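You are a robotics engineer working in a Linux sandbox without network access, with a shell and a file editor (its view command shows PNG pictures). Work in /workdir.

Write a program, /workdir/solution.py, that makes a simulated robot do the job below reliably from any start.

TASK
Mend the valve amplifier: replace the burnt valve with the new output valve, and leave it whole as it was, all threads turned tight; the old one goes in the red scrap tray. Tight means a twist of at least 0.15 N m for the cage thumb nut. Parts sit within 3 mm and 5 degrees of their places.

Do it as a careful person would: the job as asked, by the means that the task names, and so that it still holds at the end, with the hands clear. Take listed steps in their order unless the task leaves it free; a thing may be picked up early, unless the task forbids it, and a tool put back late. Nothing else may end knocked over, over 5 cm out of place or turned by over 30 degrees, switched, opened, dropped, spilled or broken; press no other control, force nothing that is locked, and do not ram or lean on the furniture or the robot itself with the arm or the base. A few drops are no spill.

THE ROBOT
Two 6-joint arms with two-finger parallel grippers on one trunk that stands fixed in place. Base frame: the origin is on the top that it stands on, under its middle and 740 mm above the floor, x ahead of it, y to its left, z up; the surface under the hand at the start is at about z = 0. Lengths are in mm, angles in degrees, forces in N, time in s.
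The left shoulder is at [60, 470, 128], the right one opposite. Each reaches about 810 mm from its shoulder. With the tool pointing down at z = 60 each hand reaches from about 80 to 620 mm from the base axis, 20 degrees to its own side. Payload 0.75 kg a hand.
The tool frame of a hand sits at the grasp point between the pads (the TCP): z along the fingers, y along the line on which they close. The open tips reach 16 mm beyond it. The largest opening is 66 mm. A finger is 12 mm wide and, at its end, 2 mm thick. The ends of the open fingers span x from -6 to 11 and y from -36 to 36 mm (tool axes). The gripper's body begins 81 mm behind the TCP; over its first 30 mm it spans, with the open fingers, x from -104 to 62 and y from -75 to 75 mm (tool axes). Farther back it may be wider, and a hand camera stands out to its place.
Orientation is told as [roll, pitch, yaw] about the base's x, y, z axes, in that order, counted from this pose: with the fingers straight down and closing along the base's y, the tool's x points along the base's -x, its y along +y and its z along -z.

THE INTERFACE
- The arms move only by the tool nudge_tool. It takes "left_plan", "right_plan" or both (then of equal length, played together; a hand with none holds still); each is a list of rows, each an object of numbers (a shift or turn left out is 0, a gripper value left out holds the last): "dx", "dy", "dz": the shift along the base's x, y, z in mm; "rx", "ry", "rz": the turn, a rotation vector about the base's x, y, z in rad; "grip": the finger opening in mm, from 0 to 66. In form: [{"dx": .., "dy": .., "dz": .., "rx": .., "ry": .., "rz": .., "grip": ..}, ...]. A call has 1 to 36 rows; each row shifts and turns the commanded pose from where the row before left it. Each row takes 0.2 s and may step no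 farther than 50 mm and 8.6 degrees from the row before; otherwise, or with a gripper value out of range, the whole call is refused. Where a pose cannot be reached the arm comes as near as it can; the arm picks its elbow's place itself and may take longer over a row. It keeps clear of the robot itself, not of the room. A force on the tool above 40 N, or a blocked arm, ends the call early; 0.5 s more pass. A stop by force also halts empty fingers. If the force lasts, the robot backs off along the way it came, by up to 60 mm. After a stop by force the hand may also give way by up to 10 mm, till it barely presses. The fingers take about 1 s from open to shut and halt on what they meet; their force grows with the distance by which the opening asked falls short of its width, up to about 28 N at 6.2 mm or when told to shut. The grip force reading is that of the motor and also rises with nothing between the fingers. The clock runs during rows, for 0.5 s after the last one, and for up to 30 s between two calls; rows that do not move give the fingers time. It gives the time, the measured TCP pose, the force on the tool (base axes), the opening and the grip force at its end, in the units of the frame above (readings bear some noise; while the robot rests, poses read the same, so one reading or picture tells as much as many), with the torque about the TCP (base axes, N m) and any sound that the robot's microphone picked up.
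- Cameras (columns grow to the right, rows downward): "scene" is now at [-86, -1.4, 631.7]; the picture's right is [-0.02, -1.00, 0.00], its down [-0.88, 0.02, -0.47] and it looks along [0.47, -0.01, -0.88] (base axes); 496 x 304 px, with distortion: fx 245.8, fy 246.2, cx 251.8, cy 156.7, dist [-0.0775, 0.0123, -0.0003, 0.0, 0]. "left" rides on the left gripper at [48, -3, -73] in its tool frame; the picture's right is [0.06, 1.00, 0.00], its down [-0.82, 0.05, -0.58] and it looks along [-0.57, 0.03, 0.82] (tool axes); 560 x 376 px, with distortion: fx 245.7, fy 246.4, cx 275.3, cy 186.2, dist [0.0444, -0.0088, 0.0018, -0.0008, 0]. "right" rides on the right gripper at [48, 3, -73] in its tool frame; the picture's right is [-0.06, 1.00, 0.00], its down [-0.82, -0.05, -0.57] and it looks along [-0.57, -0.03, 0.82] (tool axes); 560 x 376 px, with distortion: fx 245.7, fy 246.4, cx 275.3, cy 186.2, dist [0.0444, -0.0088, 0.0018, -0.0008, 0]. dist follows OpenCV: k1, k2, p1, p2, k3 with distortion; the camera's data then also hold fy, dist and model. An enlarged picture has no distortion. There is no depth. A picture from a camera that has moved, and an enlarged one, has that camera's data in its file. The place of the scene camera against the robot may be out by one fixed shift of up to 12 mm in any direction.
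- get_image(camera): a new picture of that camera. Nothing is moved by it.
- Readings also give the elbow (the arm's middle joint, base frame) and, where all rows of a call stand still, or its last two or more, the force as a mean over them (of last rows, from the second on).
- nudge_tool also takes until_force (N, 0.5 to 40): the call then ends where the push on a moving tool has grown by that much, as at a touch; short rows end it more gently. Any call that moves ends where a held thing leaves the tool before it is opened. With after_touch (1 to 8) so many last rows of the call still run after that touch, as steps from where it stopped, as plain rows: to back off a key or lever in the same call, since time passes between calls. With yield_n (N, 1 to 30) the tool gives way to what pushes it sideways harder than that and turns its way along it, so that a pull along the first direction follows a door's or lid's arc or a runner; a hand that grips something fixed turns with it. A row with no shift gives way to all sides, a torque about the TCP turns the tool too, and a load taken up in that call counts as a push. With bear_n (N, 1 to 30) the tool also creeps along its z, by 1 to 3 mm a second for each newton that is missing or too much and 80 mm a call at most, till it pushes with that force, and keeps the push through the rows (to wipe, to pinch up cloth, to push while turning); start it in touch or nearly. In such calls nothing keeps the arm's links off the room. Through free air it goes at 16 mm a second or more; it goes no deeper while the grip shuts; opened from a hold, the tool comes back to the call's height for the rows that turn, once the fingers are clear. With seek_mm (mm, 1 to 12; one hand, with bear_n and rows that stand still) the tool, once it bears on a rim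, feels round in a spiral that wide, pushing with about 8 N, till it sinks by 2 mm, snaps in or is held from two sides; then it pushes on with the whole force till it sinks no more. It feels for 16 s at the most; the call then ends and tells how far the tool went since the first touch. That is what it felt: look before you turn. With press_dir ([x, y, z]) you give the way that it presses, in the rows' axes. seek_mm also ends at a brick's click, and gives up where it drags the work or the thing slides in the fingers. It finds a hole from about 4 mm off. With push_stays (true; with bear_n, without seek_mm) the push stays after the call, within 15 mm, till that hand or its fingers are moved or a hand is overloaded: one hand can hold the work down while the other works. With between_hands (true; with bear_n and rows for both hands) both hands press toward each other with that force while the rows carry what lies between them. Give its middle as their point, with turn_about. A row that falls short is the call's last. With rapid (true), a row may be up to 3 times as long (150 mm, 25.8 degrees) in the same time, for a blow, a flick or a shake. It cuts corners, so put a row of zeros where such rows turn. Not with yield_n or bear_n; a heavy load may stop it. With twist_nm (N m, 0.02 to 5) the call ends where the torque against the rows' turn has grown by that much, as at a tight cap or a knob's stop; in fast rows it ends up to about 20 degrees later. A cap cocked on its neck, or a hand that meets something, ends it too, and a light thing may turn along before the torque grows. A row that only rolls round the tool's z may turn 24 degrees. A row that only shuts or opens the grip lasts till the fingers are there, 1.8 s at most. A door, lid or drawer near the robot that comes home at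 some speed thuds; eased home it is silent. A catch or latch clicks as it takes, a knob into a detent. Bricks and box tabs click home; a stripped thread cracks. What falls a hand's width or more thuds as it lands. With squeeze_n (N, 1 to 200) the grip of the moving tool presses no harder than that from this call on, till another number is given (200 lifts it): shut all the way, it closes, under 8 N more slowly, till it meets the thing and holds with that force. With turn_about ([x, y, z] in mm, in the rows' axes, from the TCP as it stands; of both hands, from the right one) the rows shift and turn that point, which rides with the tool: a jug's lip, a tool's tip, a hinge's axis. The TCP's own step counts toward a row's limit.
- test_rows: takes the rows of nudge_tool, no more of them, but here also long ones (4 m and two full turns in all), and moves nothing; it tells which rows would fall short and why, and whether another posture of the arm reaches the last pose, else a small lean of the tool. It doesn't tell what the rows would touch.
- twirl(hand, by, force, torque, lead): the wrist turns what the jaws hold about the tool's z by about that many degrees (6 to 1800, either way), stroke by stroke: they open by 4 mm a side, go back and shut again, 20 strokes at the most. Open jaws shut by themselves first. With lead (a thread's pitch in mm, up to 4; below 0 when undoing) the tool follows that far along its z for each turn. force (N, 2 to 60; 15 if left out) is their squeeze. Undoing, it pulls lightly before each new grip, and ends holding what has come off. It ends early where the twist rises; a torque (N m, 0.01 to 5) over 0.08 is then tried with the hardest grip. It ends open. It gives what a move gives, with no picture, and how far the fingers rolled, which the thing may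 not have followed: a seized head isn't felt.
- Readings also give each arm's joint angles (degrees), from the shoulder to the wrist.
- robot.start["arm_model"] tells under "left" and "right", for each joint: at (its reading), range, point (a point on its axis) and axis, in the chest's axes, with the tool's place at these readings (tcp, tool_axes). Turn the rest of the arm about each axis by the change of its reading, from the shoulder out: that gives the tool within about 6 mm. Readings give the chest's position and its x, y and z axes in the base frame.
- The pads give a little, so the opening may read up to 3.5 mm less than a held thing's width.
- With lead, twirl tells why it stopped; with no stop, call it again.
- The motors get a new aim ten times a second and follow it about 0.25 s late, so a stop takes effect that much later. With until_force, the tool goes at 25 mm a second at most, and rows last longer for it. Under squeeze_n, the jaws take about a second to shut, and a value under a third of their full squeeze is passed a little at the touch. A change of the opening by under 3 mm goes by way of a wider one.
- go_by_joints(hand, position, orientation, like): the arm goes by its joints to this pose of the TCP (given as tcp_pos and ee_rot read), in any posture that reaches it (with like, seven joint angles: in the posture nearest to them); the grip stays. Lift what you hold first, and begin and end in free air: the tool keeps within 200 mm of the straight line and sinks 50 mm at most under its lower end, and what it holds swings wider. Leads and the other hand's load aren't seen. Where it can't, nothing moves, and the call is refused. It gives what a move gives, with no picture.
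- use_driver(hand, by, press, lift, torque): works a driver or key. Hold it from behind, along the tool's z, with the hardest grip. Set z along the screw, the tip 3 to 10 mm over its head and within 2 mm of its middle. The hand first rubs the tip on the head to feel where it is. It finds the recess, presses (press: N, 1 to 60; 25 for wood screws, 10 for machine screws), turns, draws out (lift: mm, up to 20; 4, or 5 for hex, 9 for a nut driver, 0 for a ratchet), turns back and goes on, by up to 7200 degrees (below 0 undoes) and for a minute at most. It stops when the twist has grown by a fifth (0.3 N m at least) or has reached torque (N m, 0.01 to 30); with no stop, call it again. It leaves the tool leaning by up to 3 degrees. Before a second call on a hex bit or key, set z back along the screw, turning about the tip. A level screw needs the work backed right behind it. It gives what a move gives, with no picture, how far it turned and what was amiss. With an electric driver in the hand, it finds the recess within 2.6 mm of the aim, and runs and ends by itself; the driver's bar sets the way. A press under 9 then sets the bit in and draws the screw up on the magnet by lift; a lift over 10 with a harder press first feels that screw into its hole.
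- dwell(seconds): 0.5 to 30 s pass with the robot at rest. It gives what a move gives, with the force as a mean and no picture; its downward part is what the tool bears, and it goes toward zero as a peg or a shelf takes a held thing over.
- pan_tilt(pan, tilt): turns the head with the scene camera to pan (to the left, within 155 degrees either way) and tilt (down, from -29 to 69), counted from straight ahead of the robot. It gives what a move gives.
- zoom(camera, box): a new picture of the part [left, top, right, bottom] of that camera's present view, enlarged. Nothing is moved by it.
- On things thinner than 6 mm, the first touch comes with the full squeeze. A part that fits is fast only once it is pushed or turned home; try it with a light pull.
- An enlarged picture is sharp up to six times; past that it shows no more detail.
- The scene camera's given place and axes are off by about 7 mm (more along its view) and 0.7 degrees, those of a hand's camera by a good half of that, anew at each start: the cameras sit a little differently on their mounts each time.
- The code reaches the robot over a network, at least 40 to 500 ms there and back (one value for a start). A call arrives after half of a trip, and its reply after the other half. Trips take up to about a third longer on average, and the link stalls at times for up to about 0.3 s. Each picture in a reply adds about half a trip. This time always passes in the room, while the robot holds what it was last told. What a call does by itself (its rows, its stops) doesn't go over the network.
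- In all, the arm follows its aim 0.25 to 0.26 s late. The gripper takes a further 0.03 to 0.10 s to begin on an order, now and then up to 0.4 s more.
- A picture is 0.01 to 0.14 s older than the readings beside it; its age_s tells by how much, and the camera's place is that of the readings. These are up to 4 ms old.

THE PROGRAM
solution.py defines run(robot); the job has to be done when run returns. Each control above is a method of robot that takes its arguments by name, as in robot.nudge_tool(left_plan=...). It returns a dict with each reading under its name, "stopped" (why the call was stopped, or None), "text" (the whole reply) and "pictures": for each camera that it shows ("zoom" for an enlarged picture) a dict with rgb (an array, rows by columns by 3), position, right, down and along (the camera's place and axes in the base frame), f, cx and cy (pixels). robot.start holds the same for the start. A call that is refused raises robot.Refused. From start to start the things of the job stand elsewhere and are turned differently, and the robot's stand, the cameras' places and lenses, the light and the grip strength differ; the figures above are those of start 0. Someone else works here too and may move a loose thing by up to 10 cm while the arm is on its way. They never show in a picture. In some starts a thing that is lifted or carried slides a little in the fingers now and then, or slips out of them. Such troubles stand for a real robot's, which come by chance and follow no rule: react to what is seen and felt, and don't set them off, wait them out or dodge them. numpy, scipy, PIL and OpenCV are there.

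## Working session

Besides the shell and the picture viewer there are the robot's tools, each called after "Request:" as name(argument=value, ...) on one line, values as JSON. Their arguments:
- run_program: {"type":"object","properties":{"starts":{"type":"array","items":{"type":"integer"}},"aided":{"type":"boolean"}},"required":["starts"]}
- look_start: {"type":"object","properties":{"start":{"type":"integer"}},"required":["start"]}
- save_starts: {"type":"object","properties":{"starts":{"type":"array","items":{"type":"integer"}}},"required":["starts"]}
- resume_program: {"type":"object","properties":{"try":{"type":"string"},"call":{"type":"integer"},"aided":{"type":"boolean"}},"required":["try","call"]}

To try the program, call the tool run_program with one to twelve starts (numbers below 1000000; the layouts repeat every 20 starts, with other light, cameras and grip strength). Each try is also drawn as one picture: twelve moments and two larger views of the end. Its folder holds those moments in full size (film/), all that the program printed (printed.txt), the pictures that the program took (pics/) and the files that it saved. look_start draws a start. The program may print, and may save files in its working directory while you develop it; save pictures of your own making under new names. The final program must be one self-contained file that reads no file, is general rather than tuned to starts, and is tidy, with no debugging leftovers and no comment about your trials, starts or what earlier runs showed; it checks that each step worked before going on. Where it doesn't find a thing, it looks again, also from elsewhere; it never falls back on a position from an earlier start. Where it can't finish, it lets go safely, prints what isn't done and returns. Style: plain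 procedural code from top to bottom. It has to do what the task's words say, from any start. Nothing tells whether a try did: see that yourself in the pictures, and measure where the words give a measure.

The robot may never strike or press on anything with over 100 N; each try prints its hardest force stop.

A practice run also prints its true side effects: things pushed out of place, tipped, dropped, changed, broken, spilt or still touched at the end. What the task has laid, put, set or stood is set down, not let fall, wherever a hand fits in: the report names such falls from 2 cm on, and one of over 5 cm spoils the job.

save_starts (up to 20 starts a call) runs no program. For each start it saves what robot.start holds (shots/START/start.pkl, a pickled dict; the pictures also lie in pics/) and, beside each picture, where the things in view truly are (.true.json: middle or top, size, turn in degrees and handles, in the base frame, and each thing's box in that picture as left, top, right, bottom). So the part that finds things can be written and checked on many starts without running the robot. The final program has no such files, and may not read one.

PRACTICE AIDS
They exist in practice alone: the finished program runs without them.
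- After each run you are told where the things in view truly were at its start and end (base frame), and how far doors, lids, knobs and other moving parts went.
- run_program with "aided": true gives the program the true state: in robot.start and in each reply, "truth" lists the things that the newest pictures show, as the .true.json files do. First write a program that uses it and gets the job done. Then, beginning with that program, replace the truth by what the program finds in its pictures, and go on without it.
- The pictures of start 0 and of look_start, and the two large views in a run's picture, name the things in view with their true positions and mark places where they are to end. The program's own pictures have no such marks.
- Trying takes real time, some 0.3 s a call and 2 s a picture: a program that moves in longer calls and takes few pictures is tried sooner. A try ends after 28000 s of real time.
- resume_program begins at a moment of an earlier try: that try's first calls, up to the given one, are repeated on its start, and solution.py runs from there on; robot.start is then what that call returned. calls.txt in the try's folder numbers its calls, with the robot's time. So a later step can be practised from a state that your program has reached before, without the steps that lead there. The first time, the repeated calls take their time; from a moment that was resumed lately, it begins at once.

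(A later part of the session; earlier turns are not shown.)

```bash
cd /workdir; cat dev/p5_job.py
```

```text
# ---------------------------------------------------------------- picking up and setting down

def stand_by(hand):
    """Takes the hand out to its side, where it hides nothing."""
    T = inv(S['amp']) @ upright((270, 340 * SIDE[hand], 260), -60 * SIDE[hand])
    if np.linalg.norm(between(tool(hand), T)[:3]) > 30:
        travel(hand, T)


def locate(name):
    """Finds a loose thing with the scene camera, or else with the hands' cameras."""
    for hand in SIDE:
        stand_by(hand)
    view = scene_view()
    found = search(view, name)
    map_table(view)
    for hand, (x, y, yaw) in itertools.product(SIDE, ((-60, 260, -100), (60, 260, -60), (-130, 220, -90))):
        T = upright((x, y * SIDE[hand], 200), yaw * SIDE[hand])
        if not found and not S[hand]['held'] and fits_at(hand, [T], 66, margin=20):
            travel(hand, T)
            close = look(hand)
            take_bearing(hand, close)
            found = search(placed(close, tool(hand)), name, hand)
            stand_by(hand)
            map_table(view)
    if not found:
        raise Missed(f'the {name} is nowhere to be seen')


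def grasp(name, azimuth, pitch=0.):
    """Pose of the tool in the thing's frame: it closes across the thing's axis and leans about that line."""
    R = turn(UP * azimuth * DEG) @ turn((0, pitch * DEG, 0)) @ FINGERS_DOWN
    return frame(kind(name)['grip'] * UP, R) @ frame(-np.array(kind(name)['pad']))


def backed(T, mm):
    return T @ frame((0, 0, -mm))


def lean_of(T):
    return 180 - tilt_of(T)


def can_pick(hand, name, G, lift=30.):
    T = S['at'][name] @ G
    return fits_at(hand, [T, backed(T, kind(name)['depth']), raised(T, lift)], kind(name)['wide'], [name],
                   1. if T[2, 3] < 30 else 4.)


def pick(hand, name, G):
    """Comes near the thing, makes sure of its place, and takes hold of it."""
    H, K = S[hand], kind(name)
    far = backed(S['at'][name] @ G, K['depth'] + 30)
    travel(hand, far if fits_at(hand, [far], K['wide'], margin=8) else backed(far, -30), K['wide'])
    for reach in (18, 0):
        view = look(hand)
        if not take_bearing(hand, view) and mounted(name):
            raise Missed('the amplifier is not where it was')
        if not mounted(name) and not sight(hand, view, name, reach):
            raise Missed(f'the {name} is not where it was')
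        settle(hand, backed(S['at'][name] @ G, K['depth']), 1.5 if reach else 0.7)
    move(hand, S['at'][name] @ G, 6)
    settle(hand, S['at'][name] @ G, 1.2, 2)
    set_grip(hand, 0)
    show(hand, 'shut')
    if abs(gap(hand) - K['width']) > 2.5:
        set_grip(hand, K['wide'])
        move(hand, backed(tool(hand), K['depth']))
        raise Missed(f'the fingers did not get the {name}')
    H['held'], H['hold'] = name, inv(tool(hand)) @ S['at'].pop(name)
    H['hold'][1, 3] -= put(H['hold'], K['grip'] * UP)[1]


def let_go(hand, T=None):
    """Opens the fingers and draws them back. T is where the thing now is, if that is known exactly."""
    H = S[hand]
    name, H['held'] = H['held'], None
    S['at'][name] = tool(hand) @ H['hold'] if T is None else T
    relax(hand, 2)
    here = tool(hand)
    set_grip(hand, kind(name)['wide'])
    move(hand, backed(here, kind(name)['depth'] + 5), 7)


def over(hand, T, height):
    """Pose of the tool that has the held thing so high over the pose T."""
    return raised(T @ inv(S[hand]['hold']), height)


def line_up(hand, T, height, within):
    """Brings the held thing exactly over the pose T, as the hand's camera shows the two."""
    for _ in range(3):
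        view = look(hand)
        take_bearing(hand, view)
        check_hold(hand, view)
        miss = stray(hand, over(hand, T, height))
        settle(hand, over(hand, T, height), within)
        if miss < within + 1:
            break


def set_down(hand, T):
    travel(hand, over(hand, T, 20))
    line_up(hand, T, 12, 2)
    touch_down(hand, over(hand, T, 0), (-2, -5, -8))
    let_go(hand)


def aside(T, k):
    """The k-th pose on a spiral round T, for a part that does not go in at once."""
    return shifted(T, np.r_[0.5 * np.sqrt(k) * np.array([np.cos(2.4 * k), np.sin(2.4 * k)]), 0, 0, 0, 0])


def free_spots(name, near):
    """Places on the table with room for the thing, upright; the near and roomy ones first."""
    spots = TABLE[::3, ::3].reshape(-1, 3)
    spots = spots[np.linalg.norm(spots - near, axis=1) < 330]
    foot = kind(name)['hull'][::2] * [1, 1, 0] + 10 * UP
    space = room(spots[:, None] + foot, obstacles('left', ())).min(1)
    cost = np.linalg.norm(spots - near, axis=1) - 2 * np.minimum(space, 50)
    return [spots[k] for k in np.argsort(cost) if space[k] > 18][:300]


def park(hand, near):
    """Sets the held thing down upright on a free place of the table."""
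    name = S[hand]['held']
    for spot in free_spots(name, np.r_[near, 0]):
        T = frame(spot)
        if fits_at(hand, [over(hand, T, 0), over(hand, T, 70)], kind(name)['wide'], margin=5):
            return set_down(hand, T)
    raise Missed(f'there is no room for the {name}')


# ---------------------------------------------------------------- the thumb nuts

STROKE, STROKES_A_TURN, TIGHT = 44., 8.6, 0.26


def nut_pose(hand, height):
    """Pose of the tool for the nut on its stud, so high over its seat. The fingers have room there for a stroke."""
    return raised(SEATS[hand + ' nut'], height) @ grasp('nut', -90 * SIDE[hand])


def strokes(heights, way, n, push=0.):
    """Each hand turns its nut by n strokes, loose for way 1 and tight for way -1, and ends holding it."""
    plans, middles = {}, {}
    for hand, height in heights.items():
        middles[hand] = q = solve(hand, nut_pose(hand, height), S[hand]['q'])
        half = ROLL * way * SIDE[hand] * STROKE / 2 * DEG
        free, pressed = (aims_for(hand, q, push=p)[0] for p in (0, push))
        here = np.r_[free[:5], S[hand]['q'][5]]
        plans[hand] = [(here, None)]
        for _ in range(n):
            plans[hand] += [(here, 29), (free - half, None), (free - half, None), (free - half, 0)]
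            plans[hand] += [(pressed - half, None)] * (push > 0) + [(pressed + half, None), (free + half, None)]
            here = free + half
    play(plans)
    for hand, q in middles.items():
        S[hand]['sag'][1:3] += 0.3 * np.clip(q - S[hand]['q'], -.3 * DEG, .3 * DEG)[1:3] * (push == 0)
        show(hand, f'strokes {heights[hand]:.1f}')


def comes_free(hand):
    """Pulls lightly on what the fingers hold, and tells whether it rose."""
    here = tool(hand)
    move(hand, raised(here, 4), 2, push=-7)
    show(hand, 'pulled')
    if tool(hand)[2, 3] > here[2, 3] + 4:
        return True
    move(hand, here, push=0)
    return False


def go_to_nut(hand):
    T = nut_pose(hand, max(S[hand]['nut_height'], 0))
    travel(hand, raised(T, 60), 29)
    for height in (26, 24):
        if not take_bearing(hand, look(hand)) and height == 26:
            raise Missed('the amplifier is not where it was')
        settle(hand, raised(T, height))
    move(hand, T, 6)
    settle(hand, T, 1, 2)


def undo_nuts():
    for hand in SIDE:
        go_to_nut(hand)
    for done in range(0, 51, 3):
        strokes({hand: done / STROKES_A_TURN for hand in SIDE}, 1, 3)
    for hand, s in SIDE.items():
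        H, name = S[hand], hand + ' nut'
        for _ in range(15):
            if comes_free(hand):
                break
            strokes({hand: 6.3}, 1, 3)
        else:
            raise Missed(f'the {name} does not come off')
        H['held'], H['hold'] = name, inv(grasp(name, -90 * s))
        del S['at'][name]
        try:
            move(hand, raised(tool(hand), 10))
            park(hand, (-30, 200 * s))
        except Missed as trouble:
            dbg('TROUBLE', trouble)
            if H['held']:
                raise
        stand_by(hand)


def start_thread(hand):
    """Sets the held nut on its stud and gives it a first turn, till a light pull no longer lifts it."""
    H, name = S[hand], hand + ' nut'
    seat = SEATS[name]
    H['hold'] = H['hold'] @ frame(R=turn(UP * DEG * (yaw_of(over(hand, seat, 0)) + 90 * SIDE[hand] - STROKE / 2)))
    travel(hand, over(hand, seat, 22))
    for k in range(10):
        line_up(hand, aside(seat, k), 13, 0.5)
        dbg(tr('cage thumb nut'))
        touch_down(hand, over(hand, aside(seat, k), 0), (7, 3))
        q = S[hand]['q']
        turned = q - ROLL * SIDE[hand] * STROKE * DEG
        play({hand: [(aim, None) for aim in aims_for(hand, np.array([q, q, turned, turned]), push=12)]})
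        show(hand, 'first turn'); dbg(tr('cage thumb nut'))
        if not comes_free(hand):
            S['at'][name], H['held'], H['nut_height'] = seat, None, 6.
            return
        move(hand, over(hand, seat, 15))
    raise Missed(f'the {name} does not take the thread')


def put_nut_on(hand):
    name = hand + ' nut'
    if not S[hand]['held']:
        locate(name)
        for azimuth in sorted(range(-180, 180, 15), key=lambda a: abs(wrap(a + 90 * SIDE[hand]))):
            G = grasp(name, azimuth - yaw_of(S['at'][name]))
            if can_pick(hand, name, G):
                break
        else:
            raise Missed(f'the {name} is out of reach')
        pick(hand, name, G)
        move(hand, raised(tool(hand), 15))
        check_hold(hand, look(hand))
    start_thread(hand)


def tighten_nuts():
    """Both hands turn their nuts down, till the twist has been high at the end of three strokes running."""
    twists = {hand: [0.] * 3 for hand in SIDE}
    for _ in range(60):
        hands = [hand for hand in SIDE if min(twists[hand][-3:]) < TIGHT]
        if not hands:
            return
        n = 3 if min(S[hand]['nut_height'] for hand in hands) > 0.6 else 1
        strokes({hand: max(S[hand]['nut_height'], 0) for hand in hands}, -1, n)
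        for hand in hands:
            S[hand]['nut_height'] -= n / STROKES_A_TURN
            twists[hand].append(S['now'][hand + '_ft_torque'][2])
        dbg(tr('cage thumb nut'))
    raise Missed('a thumb nut does not come tight')


# ---------------------------------------------------------------- the cage

def take_cage_off():
    map_table(scene_view())
    pick('left', 'cage', grasp('cage', -90))
    move('left', raised(tool('left'), 16), 3, push=0)
    move('left', over('left', SEATS['cage'], 30), 5, push=0)
    move('left', over('left', SEATS['cage'], 104), 10)
    park('left', (60, 320))


def put_cage_back():
    hand, seat = 'left', SEATS['cage']
    if not S[hand]['held']:
        locate('cage')
        pick(hand, 'cage', grasp('cage', -90))
        move(hand, raised(tool(hand), 15))
        check_hold(hand, look(hand))
    travel(hand, over(hand, seat, 104))
    line_up(hand, seat, 100, 2)
    move(hand, over(hand, seat, 16), 7)
    for k in range(14):
        line_up(hand, aside(seat, k), 15, 0.6)
        if touch_down(hand, over(hand, aside(seat, k), 0), (8, 3, -3)) < 3:
            check_hold(hand, look(hand))
            dbg(put(tool(hand) @ S[hand]['hold'], KINDS['cage']['tips']), tr('valve cage'))
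            if put(tool(hand) @ S[hand]['hold'], KINDS['cage']['tips'])[:, 2].max() < DECK + 4:
                return let_go(hand, seat)
        move(hand, over(hand, seat, 15), 3, push=0)
    raise Missed('the cage does not go over its studs')


# ---------------------------------------------------------------- the valves

def tray_poses(hand):
    """Ways to lay the held valve in the tray: its pose when its tip meets the floor, and its pose when it lies."""
    tray, hold = S['at']['tray'], S[hand]['hold']
    across = hold[1, :3] * [1, 1, 0] / np.hypot(hold[1, 0], hold[1, 1])
    own = np.array([across, np.cross(UP, across), UP])
    ways = []
    for lean, end, side, shift in itertools.product(range(70, 20, -10), (1, -1), (1, -1), (0, -12)):
        R, flat = (tray[:3, :3] @ turn((-end * a * DEG, 0, 0)) @ np.diag([side, side, 1]) @ own for a in (lean, 90))
        foot = put(tray, (shift, -end * 40, 4))
        first = frame(foot - (KINDS['valve']['hull'] @ R[2]).min() * UP, R)
        last = shifted(first, np.r_[(flat - R) @ (66 * UP) * [1, 1, 0] + (20 - put(first, 66 * UP)[2]) * UP, 0, 0, 0])
        ways.append((90 - lean + 1.2 * max(0, lean_of(first @ inv(hold)) - 25), first, last))
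    return [way[1:] for way in sorted(ways, key=lambda way: way[0])]


def scrap_burnt_valve():
    name, hand = 'burnt valve', 'right'
    locate('tray')
    for pitch, azimuth in itertools.product((0, 8, -8, 16, -16, 24, -24, 32, -32), (90, -90)):
        G = grasp(name, azimuth, pitch)
        if can_pick(hand, name, G, 45):
            break
    else:
        raise Missed('the burnt valve is out of reach')
    dbg('burnt grasp', pitch, azimuth)
    pick(hand, name, G)
    here = tool(hand)
    for pull in (6, 11, 16, 22):
        move(hand, raised(here, 5), 2, push=-pull)
        show(hand, 'pull')
        if tool(hand)[2, 3] > here[2, 3] + 5:
            break
    else:
        let_go(hand, SEATS[name])
        raise Missed('the burnt valve does not come out')
    move(hand, raised(here, 32), 5)
    check_hold(hand, look(hand))
    for first, last in tray_poses(hand):
        if fits_at(hand, [over(hand, last, 0), over(hand, first, 0), over(hand, first, 45)], 36):
            break
    else:
        raise Missed('there is no way into the tray')
    travel(hand, over(hand, first, 45))
    view = look(hand)
    take_bearing(hand, view)
    check_hold(hand, view)
    sight(hand, view, 'tray', 12)
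    move(hand, over(hand, first, 4))
    set_grip(hand, 0, squeeze_n=9)
    start, step = over(hand, first, 0), between(first, last)
    for k in np.linspace(0, 1, 5):
        move(hand, shifted(start, step * [*[np.sin(k * np.pi / 2)] * 2, k, 0, 0, 0]), 4, push=1)
        show(hand, 'laying')
    look(hand)
    let_go(hand)
    set_grip(hand, 42, squeeze_n=200)


def turn_to_stripe(name):
    """Finds which way the white stripe of a standing valve faces, from one side after the other."""
    view = scene_view()
    T = find_stripe(enlarged(view, put(S['at'][name], 40 * UP), 65), S['at'][name])
    eye = put(inv(S['at'][name]), view['T'][:3, 3])
    for side in np.degrees(np.arctan2(eye[1], eye[0])) + np.array([120, -120, 180, 60, -60, 0]):
        if T is not None:
            break
        for pitch, hand in itertools.product((0, -15, 15, -30), SIDE):
            spy = S['at'][name] @ backed(grasp(name, side + 180, pitch), 50) @ frame((22, 0, 0))
            if fits_at(hand, [spy], 66, margin=12):
                stand_by(OTHER[hand])
                travel(hand, spy, 66)
                view = look(hand)
                take_bearing(hand, view)
                if not sight(hand, view, name, 18):
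                    raise Missed(f'the {name} is not where it was')
                close = enlarged(placed(view, tool(hand)), put(S['at'][name], 25 * UP), 30, hand)
                T = find_stripe(close, S['at'][name])
                break
    if T is None:
        raise Missed('the white stripe is not to be seen')
    S['at'][name] = T


def fit_new_valve():
    name, seat = 'new valve', SEATS['new valve']
    locate(name)
    turn_to_stripe(name)
    dbg('valve', pose_str(S['at'][name]), tr('output valve'))
    hands = sorted(SIDE, key=lambda h: -SIDE[h] * put(S['amp'], S['at'][name][:3, 3])[1])
    azimuths = sorted(range(-180, 180, 15), key=lambda a: abs(abs(a) - 90))
    for pitch, hand, azimuth in itertools.product((0, 10, -10, 20, -20, 30, -30, 40, -40), hands, azimuths):
        G = grasp(name, azimuth, pitch)
        if (fits_at(hand, [seat @ G, raised(seat @ G, 40), backed(seat @ G, 42)], 42, margin=4)
                and can_pick(hand, name, G, 90)):
            break
    else:
        raise Missed('no hand can take the new valve to its socket')
    dbg('new grasp', hand, pitch, azimuth)
    stand_by(OTHER[hand])
    pick(hand, name, G)
    move(hand, raised(tool(hand), 15))
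    check_hold(hand, look(hand))
    travel(hand, over(hand, seat, 30))
    line_up(hand, seat, 18, 0.4)
    dbg(tr('output valve'))
    above = touch_down(hand, over(hand, seat, 0), -3, 15)
    look(hand)
    dbg(tr('output valve'))
    if above < 12:
        for push in (6, 12, 16):
            move(hand, over(hand, seat, 0), 3, push=push)
            show(hand, 'press')
            dbg(tr('output valve'))
    let_go(hand, seat)
    stand_by(hand)


def get_ready():
    call('pan_tilt', pan=0, tilt=62)
    for hand, s in SIDE.items():
        q = posture(hand, upright((270, 340 * s, 290), -60 * s))
        call('go_by_joints', hand=hand, position=[270, 340 * s, 290], orientation=[0, 0, -60 * s],
             like=np.insert(q / DEG, 2, 0).tolist())
        S[hand]['aim'] = q
        set_grip(hand, 66)
    if not find_amp():
        raise Missed('the amplifier is not to be seen')
    for name in ('tray', 'new valve'):
        locate(name)
    for hand, s in SIDE.items():
        calibrate_camera(hand)
        move(hand, upright((20, 150 * s, 250), -90 * s), 25)
        if not take_bearing(hand, look(hand), wide=True):
            raise Missed('the amplifier is not to be seen')
```

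```bash
cd /workdir; cat dev/dbg.py; cat mk.py; cat dev/f1.py dev/f5.py; cat dev/off.py; cat dev/ed.py; cat mont.py; ls runs/023_start0 runs/018_start0 | head -50; ls shots | head -30; du -sh runs shots
```

```text
# ---- development helpers
import pickle, os
np.set_printoptions(precision=2,suppress=True,linewidth=220)
POSES={}; LOG=[]; OUT=[]; NCALL=[0]
def dbg(*a):
    OUT.append(f'[{NCALL[0]}] '+' '.join(f'{x:.2f}' if isinstance(x,(float,np.floating)) else str(x) for x in a))
    open('dbg.txt','a').write(OUT[-1]+'\n')
def overlay(view,T,shape,s=1):
    o=cv2.resize(np.ascontiguousarray(view['rgb'][:,:,::-1]),None,fx=s,fy=s,interpolation=cv2.INTER_CUBIC)
    hid=cv2.resize(view['hidden'].astype(np.uint8),None,fx=s,fy=s,interpolation=cv2.INTER_NEAREST)
    o[cv2.morphologyEx(hid,cv2.MORPH_GRADIENT,np.ones((2,2)))>0]=(255,0,255)
    if shape:
        E=shape(put(inv(T),view['T'][:3,3])); uv=project(view,put(T,E[:,:3]))
        for u in uv[in_sight(view,uv)]:
            x,y=((u+.5)*s).astype(int); o[max(y-1,0):y+1,max(x-1,0):x+1]=(0,255,0)
    return o
def dbg_fit(tag,views,shape,f):
    dbg(tag,'score',f['score'],'n',f['count'],'x',f['x'][:3],f['x'][3:]/DEG)
    for i,v in enumerate(views): cv2.imwrite(f"f{NCALL[0]:04d}_{'_'.join(tag.split(' at ')[0].split())}{i}.jpg",overlay(v,f['T'],shape))
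def extra(r):
    return ' / '.join(l for l in r['text'].split('\n') if not l.startswith(('left_','right_','chest','head pan','time:','taken')) and 'joints allow' not in l and 'stops so far' not in l and 'f, cx and cy' not in l)
_call=call
def call(name,**a):
    keep_state(); r=_call(name,**a); NCALL[0]+=1
    LOG.append((name,a,r))
    if r['pictures']: POSES[NCALL[0]]={h:tool(h) for h in SIDE}
    e=extra(r)
    if e or r['stopped']: dbg('   >>',name,e,'| STOPPED',r['stopped'])
    return r
def pose_str(T):
    R=T[:3,:3]@FINGERS_DOWN if T[2,2]<0 else T[:3,:3]
    y=yaw_of(T); tilt=Rot.from_matrix(R@turn(-UP*y*DEG)).as_rotvec()/DEG
    return f'{T[:3,3]} tilt {tilt[:2]} yaw {y:.1f}'
def show(h,tag=''):
    r=S['now']; dbg(tag,h,'t',r['time'],pose_str(tool(h)),'F',r[h+'_force'],'T',r[h+'_ft_torque'],'gap',gap(h),'gf',r[h+'_grip_force'],'q6',r[h+'_joint angles'][6])
def truth(name):
    for n,a,r in LOG[::-1]+[(0,0,S['robot'].start)]:
        t=[x for x in r.get('truth',[]) if x['name']==name and 'centre' in x]
        if t: return t
STATES={}
def keep_state():
    STATES[NCALL[0]]=pickle.dumps({k:(v if k!='now' else {a:b for a,b in v.items() if a not in('pictures','truth')}) for k,v in S.items() if k!='robot'})
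def restore(robot,n,blob):
    import base64
    S.clear(); S.update(pickle.loads(base64.b64decode(blob))); S['robot']=robot; NCALL[0]=n
    S.setdefault('heard',[])
    for h in SIDE: S[h].setdefault('nut_height',0.)
def dump():
    keep_state(); pickle.dump(STATES,open('states.pkl','wb'))
    pickle.dump(LOG,open('log.pkl','wb')); pickle.dump(POSES,open('poses.pkl','wb'))
def tr(name): 
    t=truth(name) or []
    c=truth('amplifier chassis') or [x for x in S['robot'].start.get('truth',[]) if x['name']=='amplifier chassis']
    c=np.array(c[0]['centre'])*[1,1,0]-[41,0,0] if c else 0
    return [((np.array(x['centre'])-c).tolist(),x['yaw'],x['tilt']) for x in t]
def dbg_map(m): cv2.imwrite(f'map{NCALL[0]:04d}.jpg',np.clip(m[::-1,::-1]*3+60*(m[::-1,::-1]>0),0,255).astype(np.uint8))
RESUME=None
def devrun(robot,body):
    if RESUME: restore(robot,*RESUME)
    else: begin(robot)
    try: body()
    except Missed as e: dbg('MISSED',e); print('MISSED',e)
    finally: dump()
#!/usr/bin/env python3
"""mk.py script [try call]: builds a development solution.py"""
import sys,pickle,base64,os,glob
parts=[open(f).read() for f in sorted(glob.glob('dev/p[0-9]_*.py'))+['dev/dbg.py']]
parts.append(open(sys.argv[1]).read())
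if len(sys.argv)>2:
    d='runs/'+sys.argv[2]; n=int(sys.argv[3])
    blob=pickle.load(open(d+'/states.pkl','rb'))[n]
    parts.append(f'RESUME=({n},{base64.b64encode(blob)!r})\n')
parts.append('def run(robot):\n    devrun(robot,body)\n')
open('solution.py','w').write('\n'.join(parts))
compile(open('solution.py').read(),'solution.py','exec')
def body():
    get_ready()
    dbg('valve',pose_str(S['at']['new valve']),tr('output valve'),'tray',pose_str(S['at']['tray']),tr('scrap tray'))
    undo_nuts(); dbg(tr('cage thumb nut'))
    take_cage_off(); dbg(tr('valve cage'))
    scrap_burnt_valve(); dbg(tr('burnt valve'))
    fit_new_valve()
def body():
    put_cage_back()
    for hand in SIDE:
        put_nut_on(hand)
        strokes({hand:6.},-1,3); S[hand]['nut_height']-=.35
        set_grip(hand,29); move(hand,raised(tool(hand),30))
    for hand in SIDE: go_to_nut(hand)
    tighten_nuts()
    for hand in SIDE:
        set_grip(hand,29); move(hand,nut_pose(hand,30)); stand_by(hand)
# offline helpers
import pickle,json,glob,sys,time
for f in sorted(glob.glob('/workdir/dev/p[0-9]_*.py')): exec(open(f).read())
np.set_printoptions(precision=2,suppress=True,linewidth=220)
def dbg(*a): print(*[f'{x:.2f}' if isinstance(x,(float,np.floating)) else x for x in a])
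def dbg_fit(tag,views,shape,f): dbg(tag,'score',f['score'],'n',f['count'],'x',f['x'][:3],f['x'][3:]/DEG)
def loadv(f):
    f=f[:-4] if f.endswith('.png') else f
    p=json.load(open(f+'.json')); p['rgb']=cv2.imread(f+'.png')[:,:,::-1].copy(); return make_view(p)
def overlay(view,T,shape,s=1):
    o=cv2.resize(np.ascontiguousarray(view['rgb'][:,:,::-1]),None,fx=s,fy=s,interpolation=cv2.INTER_CUBIC)
    if shape:
        E=shape(put(inv(T),view['T'][:3,3])); uv=project(view,put(T,E[:,:3]))
        for u in uv[in_sight(view,uv)]:
            x,y=((u+.5)*s).astype(int); o[max(y-1,0):y+1,max(x-1,0):x+1]=(0,255,0)
    return o
def tile(ims,cols,out='/tmp/m.png'):
    h=max(i.shape[0] for i in ims); w=max(i.shape[1] for i in ims); rows=-(-len(ims)//cols)
    o=np.zeros((rows*h,cols*w,3),np.uint8)
    for k,i in enumerate(ims): o[k//cols*h:k//cols*h+i.shape[0],k%cols*w:k%cols*w+i.shape[1]]=i if i.ndim==3 else i[...,None]
    cv2.imwrite(out,o)
def dbg_map(m): pass
def show(*a): pass
import re
def sub(f,a,b):
    f=glob.glob(f'/workdir/dev/p{f}_*.py')[0]
    s=open(f).read(); assert s.count(a)==1,(f,a,s.count(a)); open(f,'w').write(s.replace(a,b))
def subdef(name,new):
    for f in glob.glob('/workdir/dev/p[0-9]_*.py'):
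        s=open(f).read(); m=re.search(r'^def '+name+r'\(.*?(?=^def |^# |^[A-Z_][A-Z_, ]* = |\Z)',s,re.S|re.M)
        if m:
            open(f,'w').write((s[:m.start()]+(new.strip('\n')+'\n\n\n' if new else '')+s[m.end():]).rstrip('\n')+'\n'); return
    assert 0,name
import glob
import sys, cv2, numpy as np, os
def mont(files,out,cols=2,scale=1.0,label=True):
    ims=[]
    for f in files:
        im=cv2.imread(f) if isinstance(f,str) else f
        if scale!=1: im=cv2.resize(im,None,fx=scale,fy=scale,interpolation=cv2.INTER_CUBIC if scale>1 else cv2.INTER_AREA)
        if label and isinstance(f,str): cv2.putText(im,os.path.basename(f)[:-4],(3,14),0,0.5,(0,255,255),1)
        ims.append(im)
    h=max(i.shape[0] for i in ims); w=max(i.shape[1] for i in ims)
    rows=(len(ims)+cols-1)//cols
    M=np.zeros((rows*h,cols*w,3),np.uint8)
    for k,im in enumerate(ims):
        M[k//cols*h:k//cols*h+im.shape[0],k%cols*w:k%cols*w+im.shape[1]]=im
    cv2.imwrite(out,M)
if __name__=='__main__':
    mont(sys.argv[4:],sys.argv[1],int(sys.argv[2]),float(sys.argv[3]))
runs/018_start0:
calls.txt
dbg.txt
f0008_amp0.jpg
f0010_tray0.jpg
f0012_new_valve0.jpg
f0015_bearing_left0.jpg
f0018_bearing_right0.jpg
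f0020_bearing_left0.jpg
f0027_bearing_left0.jpg
f0036_bearing_right0.jpg
f0038_bearing_right0.jpg
f0062_bearing_left0.jpg
f0062_hold_left_nut0.jpg
f0064_bearing_left0.jpg
f0064_hold_left_nut0.jpg
f0080_bearing_right0.jpg
f0080_hold_right_nut0.jpg
f0082_bearing_right0.jpg
f0082_hold_right_nut0.jpg
f0092_bearing_left0.jpg
f0094_bearing_left0.jpg
f0103_bearing_left0.jpg
f0103_hold_cage0.jpg
f0106_bearing_left0.jpg
f0106_hold_cage0.jpg
f0117_tray0.jpg
f0120_bearing_right0.jpg
f0122_bearing_right0.jpg
f0127_hold_burnt_valve0.jpg
f0130_bearing_right0.jpg
f0130_hold_burnt_valve0.jpg
f0130_sight_tray0.jpg
f0145_new_valve0.jpg
f0149_bearing_right0.jpg
f0149_sight_new_valve0.jpg
f0152_bearing_right0.jpg
f0152_sight_new_valve0.jpg
f0155_bearing_right0.jpg
f0155_sight_new_valve0.jpg
f0157_bearing_right0.jpg
f0157_sight_new_valve0.jpg
f0162_hold_new_valve0.jpg
f0165_bearing_right0.jpg
f0165_hold_new_valve0.jpg
f0172_bearing_right0.jpg
f0172_hold_new_valve0.jpg
f0179_bearing_right0.jpg
f0179_hold_new_valve0.jpg
film.png
0
1
10
11
12
13
14
15
16
17
18
19
2
3
4
5
6
7
8
9
529M	runs
48M	shots
```

View /workdir/start0/pics/000_scene.png

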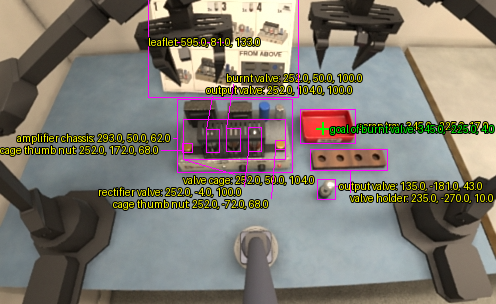

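```bash
cd /workdir; sed -n '/new grasp/,$p' runs/018_start0/dbg.txt | cut -c1-260; echo; sed -n '/burnt grasp/,/new grasp/p' runs/018_start0/dbg.txt | cut -c1-260; ls runs; ls runs/018_start0/pics 2>/dev/null | wc -l
```

```text
[153] new grasp right 10 -90
[153] travel right [array([-128., -222.,  139.])] ends [36.57 45.76] 15
[155] bearing right score 0.62 n 72 x [-0.26  0.22  0.03] [-0.    0.01  0.  ]
[155] sight new valve score 0.79 n 108 x [ 0.81 -0.44 -0.75] [ 0.09 -0.02 -0.  ]
[156] settled right 1 [-0.13 -0.15  0.16  0.09 -0.11 -0.16]
[157] bearing right score 0.54 n 46 x [ 0.06 -0.04  0.19] [-0.03  0.   -0.03]
[157] sight new valve score 0.77 n 132 x [-0.12  0.31  0.42] [ 0.2 -0.  -0. ]
[157] settled right 0 [ 0.07  0.42  1.32  0.28 -0.07 -0.16]
[159] settled right 1 [-0.88 -0.14  0.59 -0.09 -0.11 -0.07]
[160] shut right t 408.30 [-117.69 -229.5    73.17] tilt [-5.95 -7.61] yaw 142.4 F [-0.5, -2.0, 0.3] T [-0.05, 0.01, 0.0] gap 27.20 gf 28.50 q6 -58.30
[162] hold new valve score 0.60 n 80 x [-0.47  0.08  0.17] [-0.23  0.11 -0.04]
[162] travel right [array([-129., -115.,  125.]), array([ -0.,  -1., 161.])] ends [14.88 22.  ] 47
[165] bearing right score 0.88 n 125 x [-0.21  0.5   0.18] [ 0.06  0.09 -0.  ]
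[165] hold new valve score 0.66 n 80 x [-0.17 -0.08  0.16] [-0.1   0.04 -0.02]
[171] settled right 5 [-0.32  1.3   3.83  0.41  0.1   0.04]
[172] bearing right score 0.84 n 103 x [ 0.42 -0.19  0.15] [-0.    0.04  0.01]
[172] hold new valve score 0.68 n 80 x [ 0.03 -0.12  0.07] [-0.14 -0.05 -0.02]
[178] settled right 5 [ 0.1  -0.81  1.37 -0.14 -0.22  0.09]
[179] bearing right score 0.85 n 102 x [-0.03 -0.07 -0.07] [0.01 0.03 0.  ]
[179] hold new valve score 0.65 n 80 x [-0.05 -0.09  0.06] [-0.02 -0.05 -0.  ]
[185] settled right 5 [-0.32  0.27 -0.41  0.02  0.03  0.01]
[185] [([0.0, 54.0, 100.0], -90.0, 0), ([1.0, 0.0, 120.0], -89.0, 0)]
[195] touched right 1.50 [ 0.15  0.18 -2.62  0.02 -0.05 -0.08] [-1.7, -3.4, -3.4]
[196] [([0.0, 54.0, 100.0], -90.0, 0), ([0.0, 0.0, 105.0], -89.0, 0)]
[197]    >> nudge_tool heard: snap | STOPPED None
[197] press right t 465.80 [ -0.21  -1.93 128.98] tilt [9.58 0.7 ] yaw -89.8 F [2.8, 8.4, 11.1] T [-0.15, 0.05, 0.07] gap 27.20 gf 27.90 q6 156.10
[197] [([0.0, 54.0, 100.0], -90.0, 0), ([0.0, 0.0, 100.0], -89.0, 0)]
[198] press right t 467.10 [ -0.2   -1.83 129.1 ] tilt [9.68 0.7 ] yaw -89.8 F [-0.5, -0.7, 3.7] T [0.18, 0.04, 0.07] gap 27.20 gf 28.70 q6 156.10
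[198] [([0.0, 54.0, 100.0], -90.0, 0), ([0.0, 0.0, 100.0], -89.0, 0)]
[199] press right t 468.40 [ -0.21  -1.83 129.08] tilt [9.58 0.7 ] yaw -89.8 F [-0.8, -1.1, 13.7] T [0.08, 0.17, 0.09] gap 27.20 gf 28.40 q6 156.20
[199] [([0.0, 54.0, 100.0], -90.0, 0), ([0.0, 0.0, 100.0], -89.0, 0)]
[202] travel right [array([  22., -379.,  260.])] ends [ 13.26 142.88] 40

[117] burnt grasp 8 -90
[117] travel right [array([  0., -12., 196.])] ends [147.74  40.23] 40
[120] bearing right score 0.84 n 166 x [-0.32  1.03  0.89] [-0.24 -0.1   0.03]
[121] settled right 1 [-0.51  0.25 -0.77 -0.12 -0.15 -0.01]
[122] bearing right score 0.86 n 148 x [0.32 0.17 0.26] [-0.02  0.04  0.  ]
[122] settled right 0 [-0.09  0.2  -0.35 -0.15 -0.05  0.04]
[123] settled right 0 [ 0.38 -0.16 -0.57  0.08  0.07  0.04]
[124] shut right t 332.20 [ -0.28  -2.64 128.36] tilt [ 7.83 -0.07] yaw -90.0 F [3.9, 8.4, 8.1] T [-0.1, 0.17, -0.03] gap 27.50 gf 28.10 q6 157.10
[125]    >> nudge_tool heard: pop | STOPPED None
[125] pull right t 334.00 [ -0.48  -2.34 135.39] tilt [ 7.93 -0.06] yaw -89.9 F [-1.4, -4.5, -3.7] T [-0.07, -0.04, 0.0] gap 27.50 gf 27.80 q6 157.10
[127] hold burnt valve score 0.66 n 82 x [-0.64 -0.16  0.49] [0.01 0.11 0.  ]
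[127] travel right [array([-94., -71., 184.]), array([  92., -280.,  108.])] ends [21.72 23.67] 54
[130] bearing right score 0.65 n 183 x [ 0.05 -0.61  0.62] [ 0.16 -0.18  0.05]
[130] hold burnt valve score 0.64 n 85 x [-0.57 -0.1   0.62] [-0.11  0.51 -0.01]
[130] sight tray score 0.81 n 70 x [ 0.23 -1.28 -0.81] [-0.73  0.11 -0.5 ]
[133] laying right t 359.60 [  91.73 -281.81   62.91] tilt [33.47  0.19] yaw 90.6 F [0.4, 1.3, 5.1] T [0.0, 0.15, 0.04] gap 27.90 gf 9.20 q6 -99.20
[134] laying right t 361.60 [  92.32 -290.97   54.31] tilt [33.31 -0.04] yaw 90.4 F [1.3, 0.1, 5.7] T [0.05, 0.09, 0.01] gap 27.90 gf 9.70 q6 -102.10
[135] laying right t 363.40 [  93.22 -298.85   44.76] tilt [33.43  0.14] yaw 90.4 F [-0.3, 0.4, 5.0] T [0.11, 0.04, -0.15] gap 27.90 gf 9.70 q6 -105.10
[136] laying right t 365.10 [  92.16 -303.53   34.42] tilt [33.44  0.23] yaw 90.5 F [0.0, 0.5, 4.1] T [0.06, 0.07, -0.12] gap 27.70 gf 9.30 q6 -108.30
[137] laying right t 366.80 [  91.97 -304.75   27.01] tilt [33.41  0.28] yaw 90.7 F [0.3, 0.4, 6.3] T [0.05, 0.13, 0.02] gap 27.70 gf 9.80 q6 -110.30
[142] [([91.0, -283.0, 19.0], -168.0, 92)]
[142] travel right [array([  22., -379.,  260.])] ends [ 16.79 142.88] 17
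[145] new valve at [-112. -236.    0.] score 0.64 n 130 x [ 1.75 -1.25 -0.05] [-0.23 -0.38 -0.  ]
[147] stripe 308 0.97 46.59 146
[147] travel right [array([-122., -253.,  124.])] ends [143.65  36.58] 11
[149] bearing right score 0.77 n 129 x [ 1.56 -1.27  0.03] [ 0.07 -0.09 -0.11]
[149] sight new valve score 0.66 n 127 x [-0.33  2.4  -0.11] [-0.    0.47 -0.  ]
[150] stripe 80 0.97 44.85 131
[150] travel right [array([ -98., -224.,  124.])] ends [36.04 36.58] 27
[152] bearing right score 0.00 n 0 x [0. 0. 0.] [0. 0. 0.]
[152] sight new valve score 0.67 n 127 x [ 0.03 -0.97  0.32] [-0.08  0.21 -0.  ]
[153] stripe 231 1.98 86.77 130
[153] valve [-117.87 -231.6     0.16] tilt [-0.31  0.29] yaw -127.8 [([0.0, 54.0, 100.0], -90.0, 0), ([-117.0, -231.0, 43.0], 143.0, 0)]
[153] new grasp right 10 -90
003_start16
004_start0
005_start0
005_start8
006_start28
006_start7
006_start9
007_start0
008_start0
009_start0
010_start0
011_start0
012_start0
013_start0
014_start0
015_start0
016_start0
017_start18
017_start25
017_start3
017_start47
018_start0
018_start1
018_start13
018_start7
019_start0
020_start0
021_start0
022_start0
023_start0
0
```

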